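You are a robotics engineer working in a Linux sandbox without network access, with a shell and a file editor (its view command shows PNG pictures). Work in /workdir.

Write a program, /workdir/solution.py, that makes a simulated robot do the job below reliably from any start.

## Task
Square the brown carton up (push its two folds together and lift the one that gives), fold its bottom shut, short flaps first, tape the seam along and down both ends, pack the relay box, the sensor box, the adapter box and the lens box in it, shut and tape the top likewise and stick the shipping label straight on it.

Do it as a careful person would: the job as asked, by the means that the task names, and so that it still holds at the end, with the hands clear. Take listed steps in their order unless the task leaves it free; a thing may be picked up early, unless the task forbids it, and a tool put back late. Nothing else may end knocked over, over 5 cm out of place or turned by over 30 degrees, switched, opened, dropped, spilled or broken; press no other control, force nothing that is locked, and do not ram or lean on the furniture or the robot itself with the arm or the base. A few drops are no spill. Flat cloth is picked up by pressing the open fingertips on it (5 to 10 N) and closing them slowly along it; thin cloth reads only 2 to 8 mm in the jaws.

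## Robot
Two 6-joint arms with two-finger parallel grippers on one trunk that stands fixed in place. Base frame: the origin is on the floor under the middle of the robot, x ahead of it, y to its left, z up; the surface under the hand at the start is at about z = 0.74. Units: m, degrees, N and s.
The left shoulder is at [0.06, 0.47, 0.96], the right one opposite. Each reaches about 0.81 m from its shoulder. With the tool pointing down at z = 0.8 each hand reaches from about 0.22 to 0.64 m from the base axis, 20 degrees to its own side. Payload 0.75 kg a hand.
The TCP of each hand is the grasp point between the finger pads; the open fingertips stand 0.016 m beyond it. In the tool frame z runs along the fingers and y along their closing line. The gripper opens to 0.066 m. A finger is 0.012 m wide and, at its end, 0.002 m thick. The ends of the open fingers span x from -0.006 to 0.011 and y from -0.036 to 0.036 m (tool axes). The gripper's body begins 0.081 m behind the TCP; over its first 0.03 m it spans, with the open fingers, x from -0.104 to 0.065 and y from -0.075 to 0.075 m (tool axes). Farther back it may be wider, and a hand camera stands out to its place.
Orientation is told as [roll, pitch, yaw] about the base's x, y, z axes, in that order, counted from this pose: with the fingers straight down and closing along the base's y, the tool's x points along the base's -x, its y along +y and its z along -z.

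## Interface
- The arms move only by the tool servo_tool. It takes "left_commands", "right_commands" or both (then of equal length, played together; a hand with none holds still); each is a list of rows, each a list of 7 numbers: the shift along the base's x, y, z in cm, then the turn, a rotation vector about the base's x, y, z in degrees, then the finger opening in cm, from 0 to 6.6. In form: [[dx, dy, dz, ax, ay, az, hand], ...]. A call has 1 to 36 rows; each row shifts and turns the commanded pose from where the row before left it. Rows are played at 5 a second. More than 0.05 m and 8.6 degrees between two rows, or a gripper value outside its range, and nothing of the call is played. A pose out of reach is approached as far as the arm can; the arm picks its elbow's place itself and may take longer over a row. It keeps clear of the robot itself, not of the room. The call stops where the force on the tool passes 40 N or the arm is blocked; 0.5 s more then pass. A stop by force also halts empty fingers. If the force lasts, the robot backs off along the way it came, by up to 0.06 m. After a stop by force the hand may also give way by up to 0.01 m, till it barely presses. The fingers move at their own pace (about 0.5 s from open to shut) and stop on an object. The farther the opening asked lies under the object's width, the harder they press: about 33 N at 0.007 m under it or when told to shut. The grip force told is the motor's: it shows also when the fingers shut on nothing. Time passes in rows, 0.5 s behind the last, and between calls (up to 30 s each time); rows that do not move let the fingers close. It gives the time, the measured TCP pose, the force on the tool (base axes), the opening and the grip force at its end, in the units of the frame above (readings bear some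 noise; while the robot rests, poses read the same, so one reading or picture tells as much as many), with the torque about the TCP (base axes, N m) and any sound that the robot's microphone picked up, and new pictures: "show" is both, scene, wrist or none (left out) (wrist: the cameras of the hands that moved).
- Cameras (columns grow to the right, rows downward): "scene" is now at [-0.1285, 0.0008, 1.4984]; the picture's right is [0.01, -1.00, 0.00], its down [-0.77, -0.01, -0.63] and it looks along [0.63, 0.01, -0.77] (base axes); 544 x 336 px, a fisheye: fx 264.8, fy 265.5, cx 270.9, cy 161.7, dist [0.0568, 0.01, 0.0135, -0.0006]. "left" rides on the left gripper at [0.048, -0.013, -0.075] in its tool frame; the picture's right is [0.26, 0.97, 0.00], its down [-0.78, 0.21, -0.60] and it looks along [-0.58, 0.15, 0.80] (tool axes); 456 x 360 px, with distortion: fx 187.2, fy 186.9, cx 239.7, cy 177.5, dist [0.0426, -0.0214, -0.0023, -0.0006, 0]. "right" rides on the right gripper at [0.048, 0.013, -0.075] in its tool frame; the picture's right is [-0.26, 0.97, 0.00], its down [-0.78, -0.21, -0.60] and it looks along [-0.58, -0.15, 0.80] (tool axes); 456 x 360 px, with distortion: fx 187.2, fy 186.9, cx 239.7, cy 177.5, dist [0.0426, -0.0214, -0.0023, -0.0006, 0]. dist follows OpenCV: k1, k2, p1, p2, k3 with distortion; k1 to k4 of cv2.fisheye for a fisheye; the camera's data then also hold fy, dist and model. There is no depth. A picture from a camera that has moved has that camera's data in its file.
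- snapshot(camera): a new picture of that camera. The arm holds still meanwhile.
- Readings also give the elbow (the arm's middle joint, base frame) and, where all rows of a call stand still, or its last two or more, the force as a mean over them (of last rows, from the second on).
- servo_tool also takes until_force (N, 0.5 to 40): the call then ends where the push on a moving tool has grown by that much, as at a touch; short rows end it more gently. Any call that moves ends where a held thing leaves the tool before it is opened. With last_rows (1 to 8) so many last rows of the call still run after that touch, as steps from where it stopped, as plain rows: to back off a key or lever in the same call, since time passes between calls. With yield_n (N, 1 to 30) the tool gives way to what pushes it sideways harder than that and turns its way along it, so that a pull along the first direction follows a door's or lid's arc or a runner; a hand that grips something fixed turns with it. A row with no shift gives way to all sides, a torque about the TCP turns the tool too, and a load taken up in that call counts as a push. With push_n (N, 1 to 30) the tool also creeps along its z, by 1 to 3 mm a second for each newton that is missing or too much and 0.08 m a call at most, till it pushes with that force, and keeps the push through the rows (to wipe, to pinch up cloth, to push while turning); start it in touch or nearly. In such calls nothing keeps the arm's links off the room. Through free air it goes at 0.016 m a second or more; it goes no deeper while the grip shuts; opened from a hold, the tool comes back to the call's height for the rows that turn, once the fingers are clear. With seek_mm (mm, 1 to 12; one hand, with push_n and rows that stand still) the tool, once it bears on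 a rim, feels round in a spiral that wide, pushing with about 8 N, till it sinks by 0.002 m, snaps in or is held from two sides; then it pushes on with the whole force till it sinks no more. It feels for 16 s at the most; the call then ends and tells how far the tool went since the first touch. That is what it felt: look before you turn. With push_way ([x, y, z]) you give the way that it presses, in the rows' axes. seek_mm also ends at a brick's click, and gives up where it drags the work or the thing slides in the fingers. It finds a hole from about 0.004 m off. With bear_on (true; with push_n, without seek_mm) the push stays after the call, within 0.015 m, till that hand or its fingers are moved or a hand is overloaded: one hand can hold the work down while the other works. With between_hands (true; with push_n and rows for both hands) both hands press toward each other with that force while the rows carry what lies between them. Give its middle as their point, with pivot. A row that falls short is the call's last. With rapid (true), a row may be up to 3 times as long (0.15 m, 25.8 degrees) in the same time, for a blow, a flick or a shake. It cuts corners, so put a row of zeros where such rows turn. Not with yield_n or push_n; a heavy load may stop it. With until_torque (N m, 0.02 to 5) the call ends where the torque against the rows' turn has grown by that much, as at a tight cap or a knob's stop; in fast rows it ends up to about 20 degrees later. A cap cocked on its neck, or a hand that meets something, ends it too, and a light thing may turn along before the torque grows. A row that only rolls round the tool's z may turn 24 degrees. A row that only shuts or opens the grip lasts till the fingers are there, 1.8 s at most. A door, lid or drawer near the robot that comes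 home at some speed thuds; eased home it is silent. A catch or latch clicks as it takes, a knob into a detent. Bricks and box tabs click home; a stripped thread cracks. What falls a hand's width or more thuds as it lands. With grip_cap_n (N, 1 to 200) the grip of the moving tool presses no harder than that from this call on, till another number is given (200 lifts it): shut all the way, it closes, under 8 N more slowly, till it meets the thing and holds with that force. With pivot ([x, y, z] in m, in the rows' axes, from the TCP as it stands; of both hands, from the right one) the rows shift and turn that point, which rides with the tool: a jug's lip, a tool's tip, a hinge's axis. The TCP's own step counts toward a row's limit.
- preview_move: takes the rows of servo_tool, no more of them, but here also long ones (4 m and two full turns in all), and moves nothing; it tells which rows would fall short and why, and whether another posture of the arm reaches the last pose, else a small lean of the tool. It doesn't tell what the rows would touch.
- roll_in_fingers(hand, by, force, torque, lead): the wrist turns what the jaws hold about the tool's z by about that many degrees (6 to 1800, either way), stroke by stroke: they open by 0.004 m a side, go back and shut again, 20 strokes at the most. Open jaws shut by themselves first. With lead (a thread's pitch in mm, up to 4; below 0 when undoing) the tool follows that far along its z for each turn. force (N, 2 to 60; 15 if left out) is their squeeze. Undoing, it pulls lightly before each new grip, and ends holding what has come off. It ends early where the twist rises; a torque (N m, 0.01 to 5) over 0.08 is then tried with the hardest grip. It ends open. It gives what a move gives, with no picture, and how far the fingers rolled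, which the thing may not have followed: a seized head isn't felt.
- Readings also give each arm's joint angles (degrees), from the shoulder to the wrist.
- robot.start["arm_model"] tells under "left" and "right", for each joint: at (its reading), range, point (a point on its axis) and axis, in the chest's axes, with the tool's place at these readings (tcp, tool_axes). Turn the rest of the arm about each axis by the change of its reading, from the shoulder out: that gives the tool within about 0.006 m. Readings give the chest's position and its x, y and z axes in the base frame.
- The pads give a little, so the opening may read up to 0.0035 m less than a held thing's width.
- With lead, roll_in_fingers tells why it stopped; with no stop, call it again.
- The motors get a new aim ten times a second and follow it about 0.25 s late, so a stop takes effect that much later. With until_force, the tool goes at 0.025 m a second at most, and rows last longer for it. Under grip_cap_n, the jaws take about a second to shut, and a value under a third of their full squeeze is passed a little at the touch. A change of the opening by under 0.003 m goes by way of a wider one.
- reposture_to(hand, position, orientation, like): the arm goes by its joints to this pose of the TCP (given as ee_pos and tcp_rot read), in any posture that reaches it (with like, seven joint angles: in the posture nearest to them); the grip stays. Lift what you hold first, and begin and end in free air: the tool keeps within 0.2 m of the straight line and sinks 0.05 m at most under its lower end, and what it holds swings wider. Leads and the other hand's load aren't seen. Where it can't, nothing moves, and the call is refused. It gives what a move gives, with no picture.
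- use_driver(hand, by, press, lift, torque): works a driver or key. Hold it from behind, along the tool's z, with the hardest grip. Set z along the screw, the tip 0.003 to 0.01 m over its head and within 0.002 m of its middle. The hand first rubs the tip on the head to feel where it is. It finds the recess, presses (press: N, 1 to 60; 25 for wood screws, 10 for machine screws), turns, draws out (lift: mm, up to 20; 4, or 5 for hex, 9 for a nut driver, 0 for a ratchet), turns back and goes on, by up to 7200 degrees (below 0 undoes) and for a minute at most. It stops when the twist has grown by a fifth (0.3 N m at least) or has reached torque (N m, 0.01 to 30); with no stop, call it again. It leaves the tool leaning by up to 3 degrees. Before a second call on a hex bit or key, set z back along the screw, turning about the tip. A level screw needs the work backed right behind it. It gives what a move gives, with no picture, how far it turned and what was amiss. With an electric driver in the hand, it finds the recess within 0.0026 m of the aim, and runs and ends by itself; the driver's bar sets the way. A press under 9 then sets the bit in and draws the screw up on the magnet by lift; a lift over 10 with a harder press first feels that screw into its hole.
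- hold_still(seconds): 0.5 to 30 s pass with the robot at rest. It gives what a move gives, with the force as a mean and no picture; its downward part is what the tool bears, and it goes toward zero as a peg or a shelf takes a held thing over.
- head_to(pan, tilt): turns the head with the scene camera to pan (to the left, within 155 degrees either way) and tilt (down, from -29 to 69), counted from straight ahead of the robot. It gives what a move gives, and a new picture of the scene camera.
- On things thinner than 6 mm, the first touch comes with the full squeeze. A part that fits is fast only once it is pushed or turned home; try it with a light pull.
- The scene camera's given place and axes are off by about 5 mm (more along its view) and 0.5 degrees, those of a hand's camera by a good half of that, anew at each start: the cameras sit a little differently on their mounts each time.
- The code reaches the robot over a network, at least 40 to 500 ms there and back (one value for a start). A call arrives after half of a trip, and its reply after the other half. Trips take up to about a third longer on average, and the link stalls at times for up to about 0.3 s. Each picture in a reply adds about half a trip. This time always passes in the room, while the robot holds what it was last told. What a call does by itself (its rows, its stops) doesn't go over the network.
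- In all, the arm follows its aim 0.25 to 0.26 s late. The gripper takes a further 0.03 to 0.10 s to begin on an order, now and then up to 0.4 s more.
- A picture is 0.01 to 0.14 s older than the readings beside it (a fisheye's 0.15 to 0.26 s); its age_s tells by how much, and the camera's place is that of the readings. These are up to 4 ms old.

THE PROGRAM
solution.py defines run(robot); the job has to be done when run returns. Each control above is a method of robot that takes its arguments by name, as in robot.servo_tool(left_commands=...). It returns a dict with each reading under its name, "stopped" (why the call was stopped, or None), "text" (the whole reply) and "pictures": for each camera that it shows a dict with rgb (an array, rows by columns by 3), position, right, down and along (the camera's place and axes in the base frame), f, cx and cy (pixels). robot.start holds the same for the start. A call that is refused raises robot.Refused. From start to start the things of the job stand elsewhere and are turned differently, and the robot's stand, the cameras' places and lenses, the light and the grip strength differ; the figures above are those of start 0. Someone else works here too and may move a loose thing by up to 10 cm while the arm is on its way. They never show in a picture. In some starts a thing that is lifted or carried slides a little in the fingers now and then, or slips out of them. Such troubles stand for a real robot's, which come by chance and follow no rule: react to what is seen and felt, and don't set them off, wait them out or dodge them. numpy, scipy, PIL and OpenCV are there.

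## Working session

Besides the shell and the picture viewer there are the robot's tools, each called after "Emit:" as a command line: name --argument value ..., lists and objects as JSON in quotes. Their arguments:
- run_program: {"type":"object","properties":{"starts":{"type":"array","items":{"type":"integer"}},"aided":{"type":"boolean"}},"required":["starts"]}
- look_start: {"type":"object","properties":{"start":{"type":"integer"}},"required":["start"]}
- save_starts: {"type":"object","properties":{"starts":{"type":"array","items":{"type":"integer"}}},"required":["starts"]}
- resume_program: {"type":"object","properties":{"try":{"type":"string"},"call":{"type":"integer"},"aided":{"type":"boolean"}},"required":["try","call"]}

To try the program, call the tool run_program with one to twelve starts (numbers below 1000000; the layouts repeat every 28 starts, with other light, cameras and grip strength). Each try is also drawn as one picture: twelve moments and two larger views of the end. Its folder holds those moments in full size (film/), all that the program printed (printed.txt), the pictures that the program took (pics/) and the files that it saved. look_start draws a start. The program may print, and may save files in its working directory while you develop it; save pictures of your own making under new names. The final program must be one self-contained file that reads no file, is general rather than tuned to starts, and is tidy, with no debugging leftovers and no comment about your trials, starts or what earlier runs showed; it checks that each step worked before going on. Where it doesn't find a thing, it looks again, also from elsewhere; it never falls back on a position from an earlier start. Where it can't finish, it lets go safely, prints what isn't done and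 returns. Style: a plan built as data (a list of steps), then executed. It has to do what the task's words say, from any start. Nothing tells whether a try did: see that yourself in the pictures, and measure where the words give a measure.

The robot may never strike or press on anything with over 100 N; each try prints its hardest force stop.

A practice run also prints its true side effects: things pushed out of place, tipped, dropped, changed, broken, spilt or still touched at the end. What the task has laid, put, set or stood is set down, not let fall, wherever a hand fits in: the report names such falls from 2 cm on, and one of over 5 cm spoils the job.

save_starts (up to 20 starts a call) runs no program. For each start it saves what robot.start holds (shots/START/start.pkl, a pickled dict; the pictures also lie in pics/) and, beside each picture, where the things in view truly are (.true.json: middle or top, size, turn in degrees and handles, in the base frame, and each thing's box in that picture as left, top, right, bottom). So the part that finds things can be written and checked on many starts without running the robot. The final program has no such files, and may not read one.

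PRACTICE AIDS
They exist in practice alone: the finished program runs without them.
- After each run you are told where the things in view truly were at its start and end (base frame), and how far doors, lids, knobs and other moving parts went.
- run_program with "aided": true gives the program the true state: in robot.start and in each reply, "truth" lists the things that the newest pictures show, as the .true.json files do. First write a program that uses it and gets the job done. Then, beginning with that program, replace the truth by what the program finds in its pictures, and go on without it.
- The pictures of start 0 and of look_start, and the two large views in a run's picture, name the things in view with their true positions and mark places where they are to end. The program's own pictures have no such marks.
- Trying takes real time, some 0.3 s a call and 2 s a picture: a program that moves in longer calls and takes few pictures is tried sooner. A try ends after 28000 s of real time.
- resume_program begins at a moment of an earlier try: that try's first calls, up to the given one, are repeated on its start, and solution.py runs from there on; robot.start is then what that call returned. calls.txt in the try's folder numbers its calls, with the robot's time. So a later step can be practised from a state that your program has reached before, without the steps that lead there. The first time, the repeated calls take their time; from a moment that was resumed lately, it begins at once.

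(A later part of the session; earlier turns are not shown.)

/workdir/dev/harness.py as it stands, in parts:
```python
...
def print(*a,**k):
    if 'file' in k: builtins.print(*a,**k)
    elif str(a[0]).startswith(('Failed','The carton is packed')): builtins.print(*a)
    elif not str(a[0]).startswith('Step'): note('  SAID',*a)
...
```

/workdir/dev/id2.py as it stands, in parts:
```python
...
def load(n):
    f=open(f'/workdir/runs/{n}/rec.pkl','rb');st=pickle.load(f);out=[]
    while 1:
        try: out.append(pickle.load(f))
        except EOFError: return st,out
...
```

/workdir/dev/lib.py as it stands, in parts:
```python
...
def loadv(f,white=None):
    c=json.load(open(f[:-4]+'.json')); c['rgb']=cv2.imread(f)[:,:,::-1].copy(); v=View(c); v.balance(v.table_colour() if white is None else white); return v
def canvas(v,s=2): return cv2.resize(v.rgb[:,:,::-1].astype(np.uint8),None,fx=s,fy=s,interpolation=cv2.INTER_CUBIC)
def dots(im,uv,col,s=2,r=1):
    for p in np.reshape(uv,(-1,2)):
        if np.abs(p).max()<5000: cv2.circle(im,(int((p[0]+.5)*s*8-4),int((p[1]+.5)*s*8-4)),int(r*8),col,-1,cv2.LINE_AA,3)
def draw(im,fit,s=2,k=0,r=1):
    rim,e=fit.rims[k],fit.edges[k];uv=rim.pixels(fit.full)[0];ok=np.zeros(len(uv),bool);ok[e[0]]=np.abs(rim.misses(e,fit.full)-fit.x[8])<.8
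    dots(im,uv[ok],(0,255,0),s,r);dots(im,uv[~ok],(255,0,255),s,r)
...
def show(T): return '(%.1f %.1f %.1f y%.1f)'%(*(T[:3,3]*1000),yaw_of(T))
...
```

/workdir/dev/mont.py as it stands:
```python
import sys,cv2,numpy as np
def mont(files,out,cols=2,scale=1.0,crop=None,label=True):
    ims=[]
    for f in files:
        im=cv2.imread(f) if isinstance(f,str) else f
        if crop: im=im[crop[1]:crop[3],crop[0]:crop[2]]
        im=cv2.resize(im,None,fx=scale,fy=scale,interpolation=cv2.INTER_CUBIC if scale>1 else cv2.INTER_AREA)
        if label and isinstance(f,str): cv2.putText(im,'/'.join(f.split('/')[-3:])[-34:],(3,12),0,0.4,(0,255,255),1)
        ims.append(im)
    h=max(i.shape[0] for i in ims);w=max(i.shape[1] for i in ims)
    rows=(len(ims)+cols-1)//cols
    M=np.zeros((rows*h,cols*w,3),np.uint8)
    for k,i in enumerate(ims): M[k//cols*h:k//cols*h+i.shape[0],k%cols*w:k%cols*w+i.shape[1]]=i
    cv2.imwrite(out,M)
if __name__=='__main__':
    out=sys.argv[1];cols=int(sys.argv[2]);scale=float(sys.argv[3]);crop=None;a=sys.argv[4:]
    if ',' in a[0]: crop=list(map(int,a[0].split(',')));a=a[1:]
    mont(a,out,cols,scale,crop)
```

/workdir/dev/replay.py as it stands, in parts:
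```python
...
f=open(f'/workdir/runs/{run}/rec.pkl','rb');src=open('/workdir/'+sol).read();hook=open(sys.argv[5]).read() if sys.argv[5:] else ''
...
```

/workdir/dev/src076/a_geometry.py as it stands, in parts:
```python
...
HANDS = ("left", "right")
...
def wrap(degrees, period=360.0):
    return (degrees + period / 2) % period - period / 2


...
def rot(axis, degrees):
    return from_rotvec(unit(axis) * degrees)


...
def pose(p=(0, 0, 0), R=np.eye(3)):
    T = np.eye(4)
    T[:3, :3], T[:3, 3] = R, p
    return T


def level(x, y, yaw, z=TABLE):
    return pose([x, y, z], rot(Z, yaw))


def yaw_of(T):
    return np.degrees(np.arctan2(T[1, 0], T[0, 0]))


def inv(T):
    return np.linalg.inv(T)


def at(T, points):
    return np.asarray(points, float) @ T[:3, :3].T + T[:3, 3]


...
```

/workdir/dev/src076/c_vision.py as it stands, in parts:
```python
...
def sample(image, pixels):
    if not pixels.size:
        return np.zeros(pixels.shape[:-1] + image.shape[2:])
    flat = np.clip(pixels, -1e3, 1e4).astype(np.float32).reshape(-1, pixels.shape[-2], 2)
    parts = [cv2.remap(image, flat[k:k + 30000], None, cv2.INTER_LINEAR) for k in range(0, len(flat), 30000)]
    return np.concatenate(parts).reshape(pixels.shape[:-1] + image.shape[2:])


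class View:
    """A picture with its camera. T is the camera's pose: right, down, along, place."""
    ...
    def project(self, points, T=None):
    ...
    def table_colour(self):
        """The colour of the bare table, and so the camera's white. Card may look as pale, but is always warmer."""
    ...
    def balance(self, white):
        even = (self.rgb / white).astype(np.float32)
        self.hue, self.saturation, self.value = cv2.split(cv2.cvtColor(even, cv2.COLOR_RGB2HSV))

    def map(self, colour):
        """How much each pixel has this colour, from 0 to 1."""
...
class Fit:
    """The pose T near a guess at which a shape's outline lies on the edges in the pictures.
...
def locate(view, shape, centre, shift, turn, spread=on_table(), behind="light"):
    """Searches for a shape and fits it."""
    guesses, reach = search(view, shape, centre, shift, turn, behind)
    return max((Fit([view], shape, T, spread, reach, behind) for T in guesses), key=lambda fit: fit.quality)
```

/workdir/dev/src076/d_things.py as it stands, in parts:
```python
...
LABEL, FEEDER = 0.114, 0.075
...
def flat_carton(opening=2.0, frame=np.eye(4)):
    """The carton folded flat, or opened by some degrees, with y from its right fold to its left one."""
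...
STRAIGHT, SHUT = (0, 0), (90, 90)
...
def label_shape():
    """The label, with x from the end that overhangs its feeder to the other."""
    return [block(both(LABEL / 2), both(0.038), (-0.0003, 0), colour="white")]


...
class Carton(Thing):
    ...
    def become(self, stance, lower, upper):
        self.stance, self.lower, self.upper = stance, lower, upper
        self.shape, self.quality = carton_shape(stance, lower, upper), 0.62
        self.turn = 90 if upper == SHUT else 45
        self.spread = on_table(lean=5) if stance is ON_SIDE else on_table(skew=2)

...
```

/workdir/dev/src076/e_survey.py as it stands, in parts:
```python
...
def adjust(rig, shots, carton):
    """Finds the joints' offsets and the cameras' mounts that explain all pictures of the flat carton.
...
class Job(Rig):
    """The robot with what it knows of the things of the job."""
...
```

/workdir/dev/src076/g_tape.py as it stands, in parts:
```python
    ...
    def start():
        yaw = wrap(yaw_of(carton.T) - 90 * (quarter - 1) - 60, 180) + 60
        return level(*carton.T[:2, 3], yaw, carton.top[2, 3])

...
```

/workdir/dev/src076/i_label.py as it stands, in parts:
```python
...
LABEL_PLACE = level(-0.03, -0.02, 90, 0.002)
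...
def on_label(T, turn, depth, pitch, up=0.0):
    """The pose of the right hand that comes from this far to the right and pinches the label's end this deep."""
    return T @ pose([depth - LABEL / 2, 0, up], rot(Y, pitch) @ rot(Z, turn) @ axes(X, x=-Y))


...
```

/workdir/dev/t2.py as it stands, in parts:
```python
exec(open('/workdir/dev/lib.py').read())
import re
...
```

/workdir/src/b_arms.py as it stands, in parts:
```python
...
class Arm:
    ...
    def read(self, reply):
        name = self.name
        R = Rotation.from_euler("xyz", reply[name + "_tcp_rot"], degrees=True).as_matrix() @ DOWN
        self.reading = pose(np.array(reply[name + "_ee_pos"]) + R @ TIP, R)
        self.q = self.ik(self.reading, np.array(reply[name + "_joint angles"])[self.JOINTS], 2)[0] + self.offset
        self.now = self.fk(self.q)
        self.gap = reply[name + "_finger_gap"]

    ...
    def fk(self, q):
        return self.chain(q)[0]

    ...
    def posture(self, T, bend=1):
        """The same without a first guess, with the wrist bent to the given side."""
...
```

View /workdir/view/a.png

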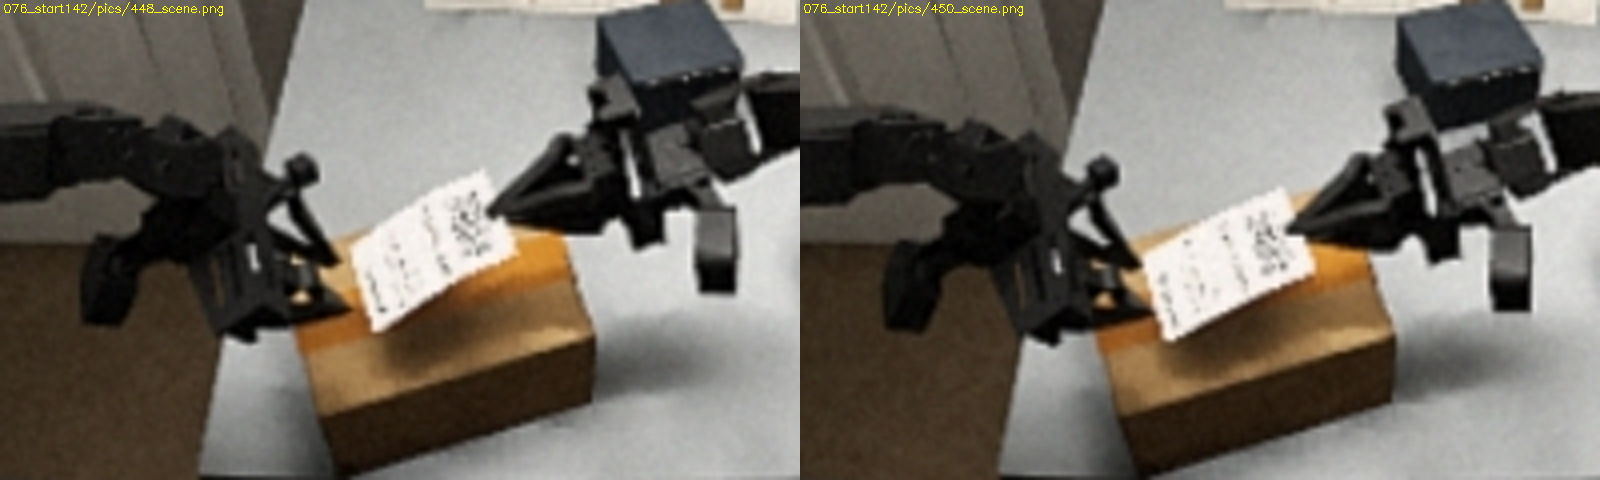

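```bash
cd /workdir && grep -c twist runs/*/log.txt | grep -v ":0" ; ls dev/st | head -30; ls dev; cat dev/make.sh; for d in runs/074_* runs/076_*; do echo $d $(ls $d/pics/*_left.png | tail -1); done; cat dev/restore.py
```

```text
runs/037_start22/log.txt:8
runs/040_start22/log.txt:16
runs/047_start22/log.txt:1
runs/049_start0/log.txt:1
runs/049_start1/log.txt:1
runs/049_start16/log.txt:1
runs/049_start2/log.txt:1
runs/049_start3/log.txt:1
runs/049_start7/log.txt:1
runs/049_start9/log.txt:1
runs/050_start10/log.txt:1
runs/050_start11/log.txt:1
runs/050_start13/log.txt:1
runs/050_start14/log.txt:1
runs/050_start15/log.txt:1
runs/050_start18/log.txt:1
runs/050_start19/log.txt:1
runs/050_start4/log.txt:1
runs/050_start5/log.txt:1
runs/050_start6/log.txt:1
runs/050_start8/log.txt:1
runs/051_start11/log.txt:1
runs/051_start20/log.txt:1
runs/051_start31/log.txt:1
runs/051_start42/log.txt:1
runs/054_start56/log.txt:1
runs/054_start58/log.txt:1
runs/054_start59/log.txt:1
runs/054_start60/log.txt:1
runs/054_start63/log.txt:1
runs/054_start65/log.txt:1
runs/054_start67/log.txt:1
runs/054_start69/log.txt:1
runs/054_start73/log.txt:1
runs/064_start40/log.txt:1
runs/072_start102/log.txt:1
runs/072_start104/log.txt:1
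runs/072_start105/log.txt:1
runs/072_start106/log.txt:1
runs/072_start107/log.txt:1
runs/072_start108/log.txt:1
runs/072_start109/log.txt:1
runs/072_start110/log.txt:1
runs/072_start111/log.txt:1
runs/072_start96/log.txt:1
runs/072_start97/log.txt:1
runs/075_start11/log.txt:1
runs/075_start110/log.txt:1
runs/075_start122/log.txt:1
runs/075_start42/log.txt:1
runs/075_start64/log.txt:1
runs/075_start95/log.txt:1
051_start30_434.py
051_start35_268.py
054_start72_108.py
054_start72_109.py
060_start72_71.py
064_start68_393.py
b.sh
c1.py
cal1.pkl
cal1.py
cal2.py
calls.py
cam.py
core.py
dry.py
e1.py
e2.py
e3.py
e4.py
e5.py
e6.py
e7.py
e8.py
ed.py
fing.py
g1.py
g2.py
gun_exp.py
h.py
harness.py
hook_force.py
hook_off.py
id1.py
id2.py
k1.py
k10.py
k2.py
k3.py
k4.py
k5.py
k9.py
l.sh
lay.py
lib.py
lib0.py
m.py
m2.py
make.sh
mont.py
off.py
p1.py
p2.py
p3.py
p4.py
p4_old.py
p5.py
p5_old.py
p6.py
p7.py
q1.py
r1.py
replay.py
restore.py
resume.py
room.py
s.sh
sol047.py
solution074.py
solution076.py
src049
src050
src051
src054
src059
src071
src073
src076
st
state.py
t1.py
t10.py
t11.py
t12.py
t13.py
t2.py
t3.py
t4.py
t5.py
t6.py
t7.py
t8.py
t9.py
t_open.py
v1
vis.py
x.py
z.py
cd /workdir
if [ "$1" = final ]; then cat src/*.py | grep -v '#D$' > solution.py; else cat src/*.py dev/harness.py "$@" > solution.py; fi
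python3 -m py_compile solution.py
runs/074_start103 runs/074_start103/pics/457_left.png
runs/074_start112 runs/074_start112/pics/439_left.png
runs/074_start113 runs/074_start113/pics/445_left.png
runs/074_start114 runs/074_start114/pics/434_left.png
runs/074_start115 runs/074_start115/pics/434_left.png
runs/074_start116 runs/074_start116/pics/437_left.png
runs/074_start117 runs/074_start117/pics/430_left.png
runs/074_start118 runs/074_start118/pics/490_left.png
runs/074_start119 runs/074_start119/pics/459_left.png
runs/074_start120 runs/074_start120/pics/445_left.png
runs/074_start121 runs/074_start121/pics/440_left.png
runs/074_start122 runs/074_start122/pics/337_left.png
runs/076_start100 runs/076_start100/pics/454_left.png
runs/076_start101 runs/076_start101/pics/451_left.png
runs/076_start123 runs/076_start123/pics/486_left.png
runs/076_start124 runs/076_start124/pics/464_left.png
runs/076_start125 runs/076_start125/pics/468_left.png
runs/076_start130 runs/076_start130/pics/449_left.png
runs/076_start141 runs/076_start141/pics/435_left.png
runs/076_start142 runs/076_start142/pics/451_left.png
runs/076_start145 runs/076_start145/pics/438_left.png
runs/076_start150 runs/076_start150/pics/442_left.png
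runs/076_start98 runs/076_start98/pics/435_left.png
runs/076_start99 runs/076_start99/pics/447_left.png
def restore(job,S):
    A=lambda v:None if v is None else (np.array(v) if isinstance(v,list) else v)
    named={'carton':job.carton,'gun':job.gun,'label':job.label,**job.boxes}
    for h,d in S['arms'].items():
        for k,v in d.items(): setattr(job.arms[h],k,named.get(v) if k=='holds' else A(v))
        job.arms[h].load=job.arms[h].load.reshape(-1,4)
    job.mounts={k:A(v) for k,v in S['mounts'].items()};job.whites={k:A(v) for k,v in S['whites'].items()}
    for k,v in S['T'].items(): named[k].T=A(v)
    job.things+=[named[k] for k in S['things']]
    if S['stance']: job.carton.become(globals()[S['stance']],S['lower'],S['upper'])
    job.carton.opening=S['opening'];job.gun_place=A(S['gun_place']);job.gun_grip=A(S['gun_grip']);job.middle=S['middle'];job.edge=S.get('edge',.292);job.taken_at={k:A(v) for k,v in S['taken_at'].items()}
```

```bash
cd /workdir && cat > /tmp/l1.py <<'E'
exec(open('/workdir/dev/lib.py').read())
ims=[]
for d in sorted(glob.glob('/workdir/runs/076_*'),key=lambda d:int(d.split('start')[-1])):
    L=sorted(glob.glob(d+'/pics/*_left.png'))
    first=[f for f in L if not f.split('/')[-1].startswith('000')][0]
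    w=loadv(first).table_colour()
    v=loadv(L[-1],w)
    a=v.rgb[:,:,::-1].astype(np.uint8).copy()[:260,60:400]
    m=(np.dstack([v.map('white'),v.map('white'),np.maximum(v.map('white')*0,v.map('card'))])*255).astype(np.uint8)[:260,60:400]
    cv2.putText(a,d.split('start')[-1],(5,25),0,.9,(0,0,255),2)
    ims.append(np.hstack([a,m]));print(d,w.round())
mont(ims,'/workdir/view/a.png',3,0.9)
E
python3 /tmp/l1.py; cat dev/replay.py | head -40
```

```text
/workdir/runs/076_start98 [205. 207. 208.]
/workdir/runs/076_start99 [151. 157. 168.]
/workdir/runs/076_start100 [233. 233. 235.]
/workdir/runs/076_start101 [253. 254. 246.]
/workdir/runs/076_start123 [224. 210. 201.]
/workdir/runs/076_start124 [189. 184. 176.]
/workdir/runs/076_start125 [240. 244. 238.]
/workdir/runs/076_start130 [197. 196. 186.]
/workdir/runs/076_start141 [237. 229. 227.]
/workdir/runs/076_start142 [195. 200. 201.]
/workdir/runs/076_start145 [215. 219. 220.]
/workdir/runs/076_start150 [216. 206. 191.]
"""replay.py SOLUTION RUN FROM TO [hook.py]: runs a program on recorded replies; prints now-goal after each move"""
import os,sys,pickle,numpy as np
sol,run,A,B=sys.argv[1],sys.argv[2],int(sys.argv[3]),int(sys.argv[4])
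f=open(f'/workdir/runs/{run}/rec.pkl','rb');src=open('/workdir/'+sol).read();hook=open(sys.argv[5]).read() if sys.argv[5:] else ''
os.makedirs('/tmp/rp'+run,exist_ok=True);os.chdir('/tmp/rp'+run)
G={};exec(compile(src,sol,'exec'),G);P=print;globals().update(G);print=P
class Done(BaseException): pass
class Fake:
    Refused=KeyError;n=0
    def __init__(s): s.start=pickle.load(f)
    def __getattr__(s,name):
        def call(**kw):
            Fake.n+=1
            if Fake.n>B: raise Done
            n,k,r=pickle.load(f);assert n==name,(Fake.n,n,name);Fake.kw=kw;return r
        return call
_t=Rig.take
def report(s,r):
    if 'pictures' in r and 'camera' in Fake.kw: return
    print(Fake.n,*[f"{h[0]} {(a.now[:3,3]*1e3).round().astype(int).tolist()} err{((a.now-a.goal)[:3,3]*1e3).round().astype(int).tolist()} {apart(a.now,a.goal)[1]:.0f}d q5={a.q[4]:.0f}" for h,a in s.arms.items() if h+'_commands' in Fake.kw or Fake.kw.get('hand')==h],'STOP'*bool(r['stopped']))
def take(s,r):
    _t(s,r)
    if Fake.n>=A: report(s,r)
    return r
Rig.take=take
exec(hook)
try: G['run'](Fake())
except Done: pass
```

View /workdir/view/a.png

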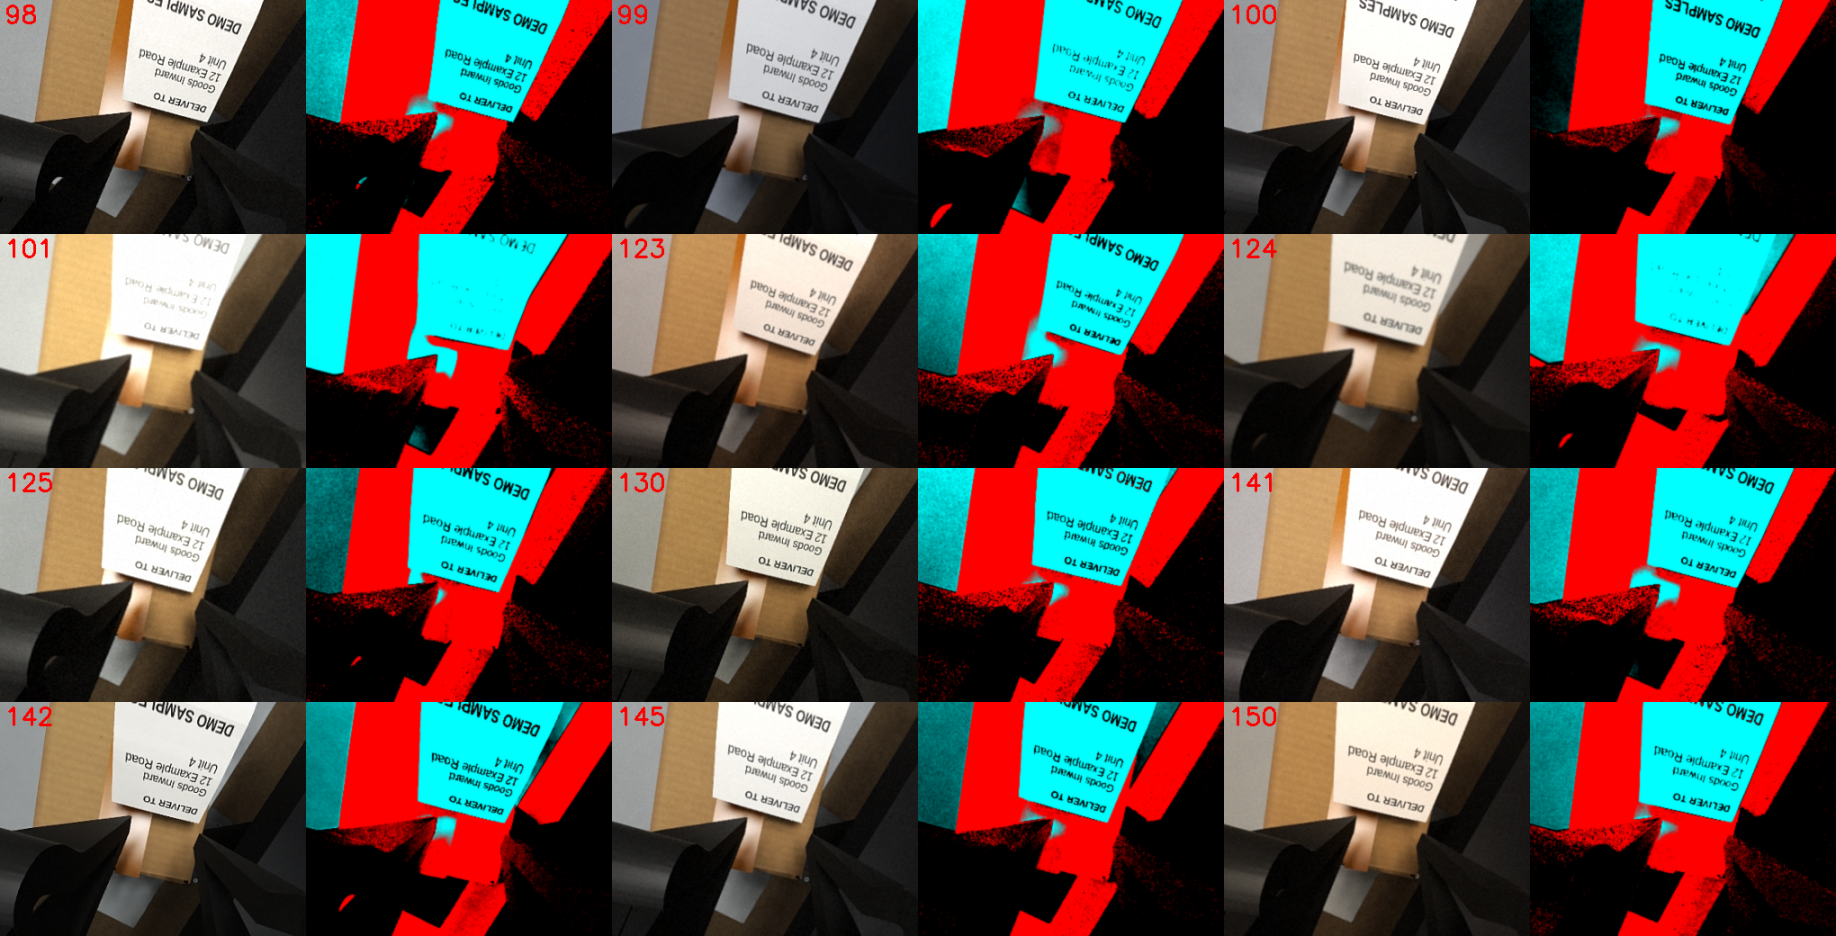

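Emit:
save_starts --starts '[142]'

```text
shots/142: start.pkl, pics/000_scene.true.json, pics/000_right.true.json, pics/000_left.true.json
```

```bash
cd /workdir && nproc && cat > /tmp/l2.py <<'E'
import os
os.environ['OMP_NUM_THREADS']=os.environ['OPENBLAS_NUM_THREADS']='1'
exec(open('/workdir/dev/lib.py').read())
cv2.setNumThreads(1)
def note(*a,**k): pass
def seen(*a): pass
from multiprocessing import Pool
START=pickle.load(open('/workdir/shots/142/start.pkl','rb'))
class R: start=START
def one(d):
  try:
    job=Job(R)
    nominal={h:inv(job.arms[h].reading)@View(START['pictures'][h]).T for h in HANDS}
    files=[f for f in sorted(glob.glob(d+'/pics/*.png')) if not f.split('/')[-1].startswith('000')]
    cam=lambda f:f.split('_')[-1][:-4]
    def look(f):
        c=cam(f);j=json.load(open(f[:-4]+'.json'));j['rgb']=cv2.imread(f)[:,:,::-1].copy();v=View(j);q=None
        if c in HANDS:
            a=job.arms[c];T=v.T@inv(nominal[c]);q=a.posture(T)[0]
            v.T=a.fk(q+a.offset)@inv(a.fk(q))@v.T
        v.T=v.T@job.mounts[c]
        if c not in job.whites: job.whites[c]=v.table_colour()
        v.balance(job.whites[c]);return c,q,v
    k=next(i for i,f in enumerate(files) if cam(f)=='left');e=next(i for i,f in enumerate(files) if i>k and cam(f)=='scene')
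    shots=[look(f) for f in files[k-1:e]]
    carton=locate(shots[0][2],flat_carton(),level(.4,-.05,0),.16,45).T
    good=adjust(job,shots,carton)
    n=max(i for i,f in enumerate(files) if cam(f)=='left')
    job.carton.become(STANCE,SHUT,SHUT)
    before=look(files[n-3])[2]
    T=locate(before,job.carton.shape,level(.33,.1,16),.09,12).T
    job.carton.T=T
    return d,dict(good=good,top=job.carton.top,T=T,views=[look(files[n-1])[2],look(files[n])[2]],before=before)
  except Exception as x:
    import traceback;return d,traceback.format_exc()
STANCE=globals()[sys.argv[1]]
ds=[d for d in sorted(glob.glob('/workdir/runs/07[2456]_*')) if ' stick the label' in open(d+'/printed.txt').read()]
out=dict(Pool(os.cpu_count()).map(one,ds,1))
for d,o in out.items():
    if isinstance(o,str): print(d,o)
    else:
        print(d[-12:],round(o['good'],2),show(o['T']),show(o['top']))
        for v in o['views']+[o['before']]: v.maps={}
pickle.dump({d:{k:([v.__dict__ for v in x] if k=='views' else x.__dict__ if k=='before' else x) for k,x in o.items()} for d,o in out.items() if not isinstance(o,str)},open('/tmp/lab.pkl','wb'))
E
sed -n 88,130p src/d_things.py; grep -n "become(" src/*.py | head
```

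```text
2
class Carton(Thing):
    """The carton, whose shape changes from step to step. Its pose is level and on the table."""

    def __init__(self):
        super().__init__("carton", flat_carton(), level(0.4, -0.05, 0), 0.55, 45)
        self.opening, self.stance, self.lower, self.upper = 2, None, None, None

    def become(self, stance, lower, upper):
        self.stance, self.lower, self.upper = stance, lower, upper
        self.shape, self.quality = carton_shape(stance, lower, upper), 0.62
        self.turn = 90 if upper == SHUT else 45
        self.spread = on_table(lean=5) if stance is ON_SIDE else on_table(skew=2)

    def flaps(self, long, short):
        self.become(self.stance, self.lower, (long, short))

    @property
    def hinges(self):
        """The frame in the middle of the upper end, level with the long flaps' hinges."""
        return self.T @ self.stance @ pose([0, 0, WALL / 2])

    @property
    def top(self):
        """The same on the surface of the shut flaps."""
        return self.hinges @ pose([0, 0, CARD / 2])


src/d_things.py:95:    def become(self, stance, lower, upper):
src/d_things.py:102:        self.become(self.stance, self.lower, (long, short))
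src/f_carton.py:185:    carton.become(ON_SIDE, STRAIGHT, STRAIGHT)
src/f_carton.py:217:    carton.become(*stage)
```

```bash
cd /workdir && grep -n "ON_SIDE *[,=]\|UPRIGHT" src/*.py | head -5; time timeout 400 python3 /tmp/l2.py UPRIGHT
```

```text
src/d_things.py:47:ON_SIDE = pose([0, 0, HALF_WIDTH], rot(Y, 90))
src/d_things.py:49:UPRIGHT = pose([0, 0, WALL / 2 + CARD / 2])
src/f_carton.py:180:    shape = carton_shape(ON_SIDE, STRAIGHT, STRAIGHT)
src/f_carton.py:185:    carton.become(ON_SIDE, STRAIGHT, STRAIGHT)
src/f_carton.py:242:        carry(job, job.place(*place), 180, -0.028 * Z, X, (42, -42), (0.03, 0.08, 0.03), (UPRIGHT, SHUT, STRAIGHT))
074_start103 0.95 (330.8 89.8 740.0 y19.8) (330.8 89.8 844.5 y19.8)
074_start112 0.97 (330.5 89.8 740.0 y15.0) (330.5 89.8 844.5 y15.0)
074_start113 0.95 (345.1 87.4 740.0 y16.8) (345.1 87.4 844.5 y16.8)
074_start114 0.9 (333.9 86.2 740.0 y17.6) (333.9 86.2 844.5 y17.6)
074_start115 0.96 (320.8 93.2 740.0 y16.1) (320.8 93.2 844.5 y16.1)
074_start116 0.91 (332.1 91.5 740.0 y18.1) (332.1 91.5 844.5 y18.1)
074_start117 0.96 (326.7 86.5 740.0 y17.8) (326.7 86.5 844.5 y17.8)
074_start118 0.96 (328.9 87.0 740.0 y16.4) (328.9 87.0 844.5 y16.4)
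074_start119 0.95 (342.8 89.2 740.0 y16.5) (342.8 89.2 844.5 y16.5)
074_start120 0.96 (327.0 87.4 740.0 y17.6) (327.0 87.4 844.5 y17.6)
074_start121 0.97 (334.2 91.3 740.0 y15.7) (334.2 91.3 844.5 y15.7)
074_start122 0.97 (329.2 23.3 740.0 y16.1) (329.2 23.3 844.5 y16.1)
076_start100 0.95 (321.6 90.8 740.0 y17.6) (321.6 90.8 844.5 y17.6)
076_start101 0.98 (331.2 88.2 740.0 y18.8) (331.2 88.2 844.5 y18.8)
076_start123 0.95 (324.0 87.4 740.0 y18.4) (324.0 87.4 844.5 y18.4)
076_start124 0.95 (335.6 42.4 740.0 y18.2) (335.6 42.4 844.5 y18.2)
076_start125 0.95 (311.4 87.0 740.0 y17.0) (311.4 87.0 844.5 y17.0)
076_start130 0.94 (317.1 86.5 740.0 y19.1) (317.1 86.5 844.5 y19.1)
076_start141 0.96 (328.0 90.8 740.0 y16.3) (328.0 90.8 844.5 y16.3)
076_start142 0.92 (343.9 88.0 740.0 y18.1) (343.9 88.0 844.5 y18.1)
076_start145 0.97 (332.6 88.2 740.0 y17.0) (332.6 88.2 844.5 y17.0)
076_start150 0.97 (323.4 91.5 740.0 y16.0) (323.4 91.5 844.5 y16.0)
/076_start98 0.95 (328.7 86.2 740.0 y19.0) (328.7 86.2 844.5 y19.0)
/076_start99 0.94 (328.8 87.1 740.0 y16.3) (328.8 87.1 844.5 y16.3)
real	0m57.294s
user	1m38.016s
sys	0m1.786s
```

```bash
cd /workdir && cat > /tmp/l3.py <<'E'
exec(open('/workdir/dev/lib.py').read())
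D=pickle.load(open('/tmp/lab.pkl','rb'))
def mk(d):
    v=View.__new__(View);v.__dict__.update(d);return v
def cases():
    for d,o in D.items():
        if d.endswith('122'): continue
        place=o['top']@LABEL_PLACE
        p=on_label(place,20,LABEL-np.sqrt(.102**2-.9*.07**2),12,.072)[:3,3]
        guess=pose(p,place[:3,:3]@rot(Y,30))@pose([LABEL/2-.012,0,0])
        yield d[-12:],o,[mk(v) for v in o['views']],guess
tw=lambda f,o:wrap(yaw_of(f.T@pose(R=rot(Z,-90)))-yaw_of(o['T']))
if __name__=='__main__':
  ims=[];spread=[0.008,0.008,0.004,3,6,7,0,0]
  for d,o,views,guess in cases():
    f1=Fit(views[:1],label_shape(),guess,spread,6,'card');f=Fit(views,label_shape(),f1.T,spread,12,'card')
    g=Fit(views,label_shape(),f1.T,spread,12,None)
    spots=np.stack(np.meshgrid(np.linspace(-.035,.035,8),np.linspace(-.025,.025,6),0),-1).reshape(-1,3)
    cover=[sample(v.map('white'),v.project(at(guess,spots))).mean() for v in views+[mk(o['before'])]]
    print(d,'scene q%.2f tw%5.1f | both q%.2f n%d tw%5.1f | none q%.2f n%d tw%5.1f'%(f1.quality,tw(f1,o),f.quality,f.count,tw(f,o),g.quality,g.count,tw(g,o)),np.round(cover,2))
    if d[-3:] in('142','145','124','101'):
        a=canvas(views[1],2);draw(a,f,2,1,2);b=canvas(views[0],5);draw(b,f,5,0,2);dots(b,views[0].project(at(guess,spots)),(255,0,0),5,2)
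        ims.append(np.hstack([a[:400,250:750],b[700:1100,900:1400]]))
  mont(ims,'/workdir/view/a.png',2,0.9)
E
python3 /tmp/l3.py
```

```text
074_start103 scene q0.83 tw  2.2 | both q0.60 n126 tw  2.2 | none q0.62 n132 tw  2.2 [1.  0.6 0. ]
074_start112 scene q0.93 tw  0.6 | both q0.65 n127 tw -0.2 | none q0.66 n137 tw -0.0 [0.94 0.55 0.  ]
074_start113 scene q0.92 tw  0.8 | both q0.73 n149 tw  1.2 | none q0.77 n164 tw  1.3 [0.98 0.69 0.  ]
074_start114 scene q0.71 tw  1.7 | both q0.63 n140 tw  1.4 | none q0.63 n146 tw  1.4 [0.97 0.56 0.  ]
074_start115 scene q0.78 tw  0.3 | both q0.89 n178 tw  1.0 | none q0.87 n176 tw  1.1 [0.98 0.63 0.  ]
074_start116 scene q0.77 tw  2.3 | both q0.47 n125 tw  2.2 | none q0.45 n122 tw  2.3 [0.77 0.56 0.  ]
074_start117 scene q0.97 tw  0.9 | both q0.80 n172 tw  1.1 | none q0.80 n179 tw  1.1 [0.98 0.6  0.  ]
074_start118 scene q0.93 tw -0.1 | both q0.84 n168 tw -0.0 | none q0.86 n179 tw -0.0 [0.97 0.52 0.  ]
074_start119 scene q0.87 tw -1.8 | both q0.65 n131 tw -2.4 | none q0.78 n160 tw -2.3 [0.97 0.67 0.  ]
074_start120 scene q0.82 tw -0.6 | both q0.63 n136 tw -0.7 | none q0.71 n156 tw -0.8 [0.98 0.67 0.  ]
074_start121 scene q0.94 tw  0.6 | both q0.69 n135 tw  0.4 | none q0.66 n139 tw  0.5 [0.99 0.64 0.  ]
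076_start100 scene q0.97 tw  0.8 | both q0.93 n201 tw  1.4 | none q0.90 n205 tw  1.5 [0.98 0.53 0.  ]
076_start101 scene q0.76 tw  3.9 | both q0.58 n125 tw  3.9 | none q0.59 n127 tw  3.9 [0.99 0.68 0.  ]
076_start123 scene q0.94 tw -1.5 | both q0.79 n166 tw -1.8 | none q0.82 n180 tw -1.8 [0.95 0.68 0.  ]
076_start124 scene q0.83 tw  1.4 | both q0.63 n131 tw  1.2 | none q0.63 n134 tw  1.2 [0.99 0.61 0.  ]
076_start125 scene q0.80 tw  0.3 | both q0.73 n155 tw  0.4 | none q0.72 n156 tw  0.5 [0.91 0.55 0.  ]
076_start130 scene q0.91 tw  2.7 | both q0.85 n183 tw  2.4 | none q0.85 n186 tw  2.4 [0.99 0.64 0.  ]
076_start141 scene q0.87 tw  0.7 | both q0.65 n131 tw  0.6 | none q0.64 n138 tw  0.7 [1.   0.62 0.  ]
076_start142 scene q0.79 tw  0.9 | both q0.39 n99 tw  1.3 | none q0.42 n120 tw  1.3 [0.8  0.52 0.  ]
076_start145 scene q0.75 tw -1.4 | both q0.66 n137 tw -0.6 | none q0.72 n155 tw -0.6 [0.92 0.54 0.  ]
076_start150 scene q0.68 tw  2.0 | both q0.77 n164 tw  2.8 | none q0.47 n103 tw  2.5 [0.87 0.65 0.  ]
/076_start98 scene q0.88 tw  0.5 | both q0.65 n136 tw  0.8 | none q0.63 n142 tw  0.9 [0.93 0.62 0.  ]
/076_start99 scene q0.83 tw  0.7 | both q0.71 n146 tw  0.7 | none q0.72 n159 tw  0.7 [0.99 0.62 0.  ]
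```

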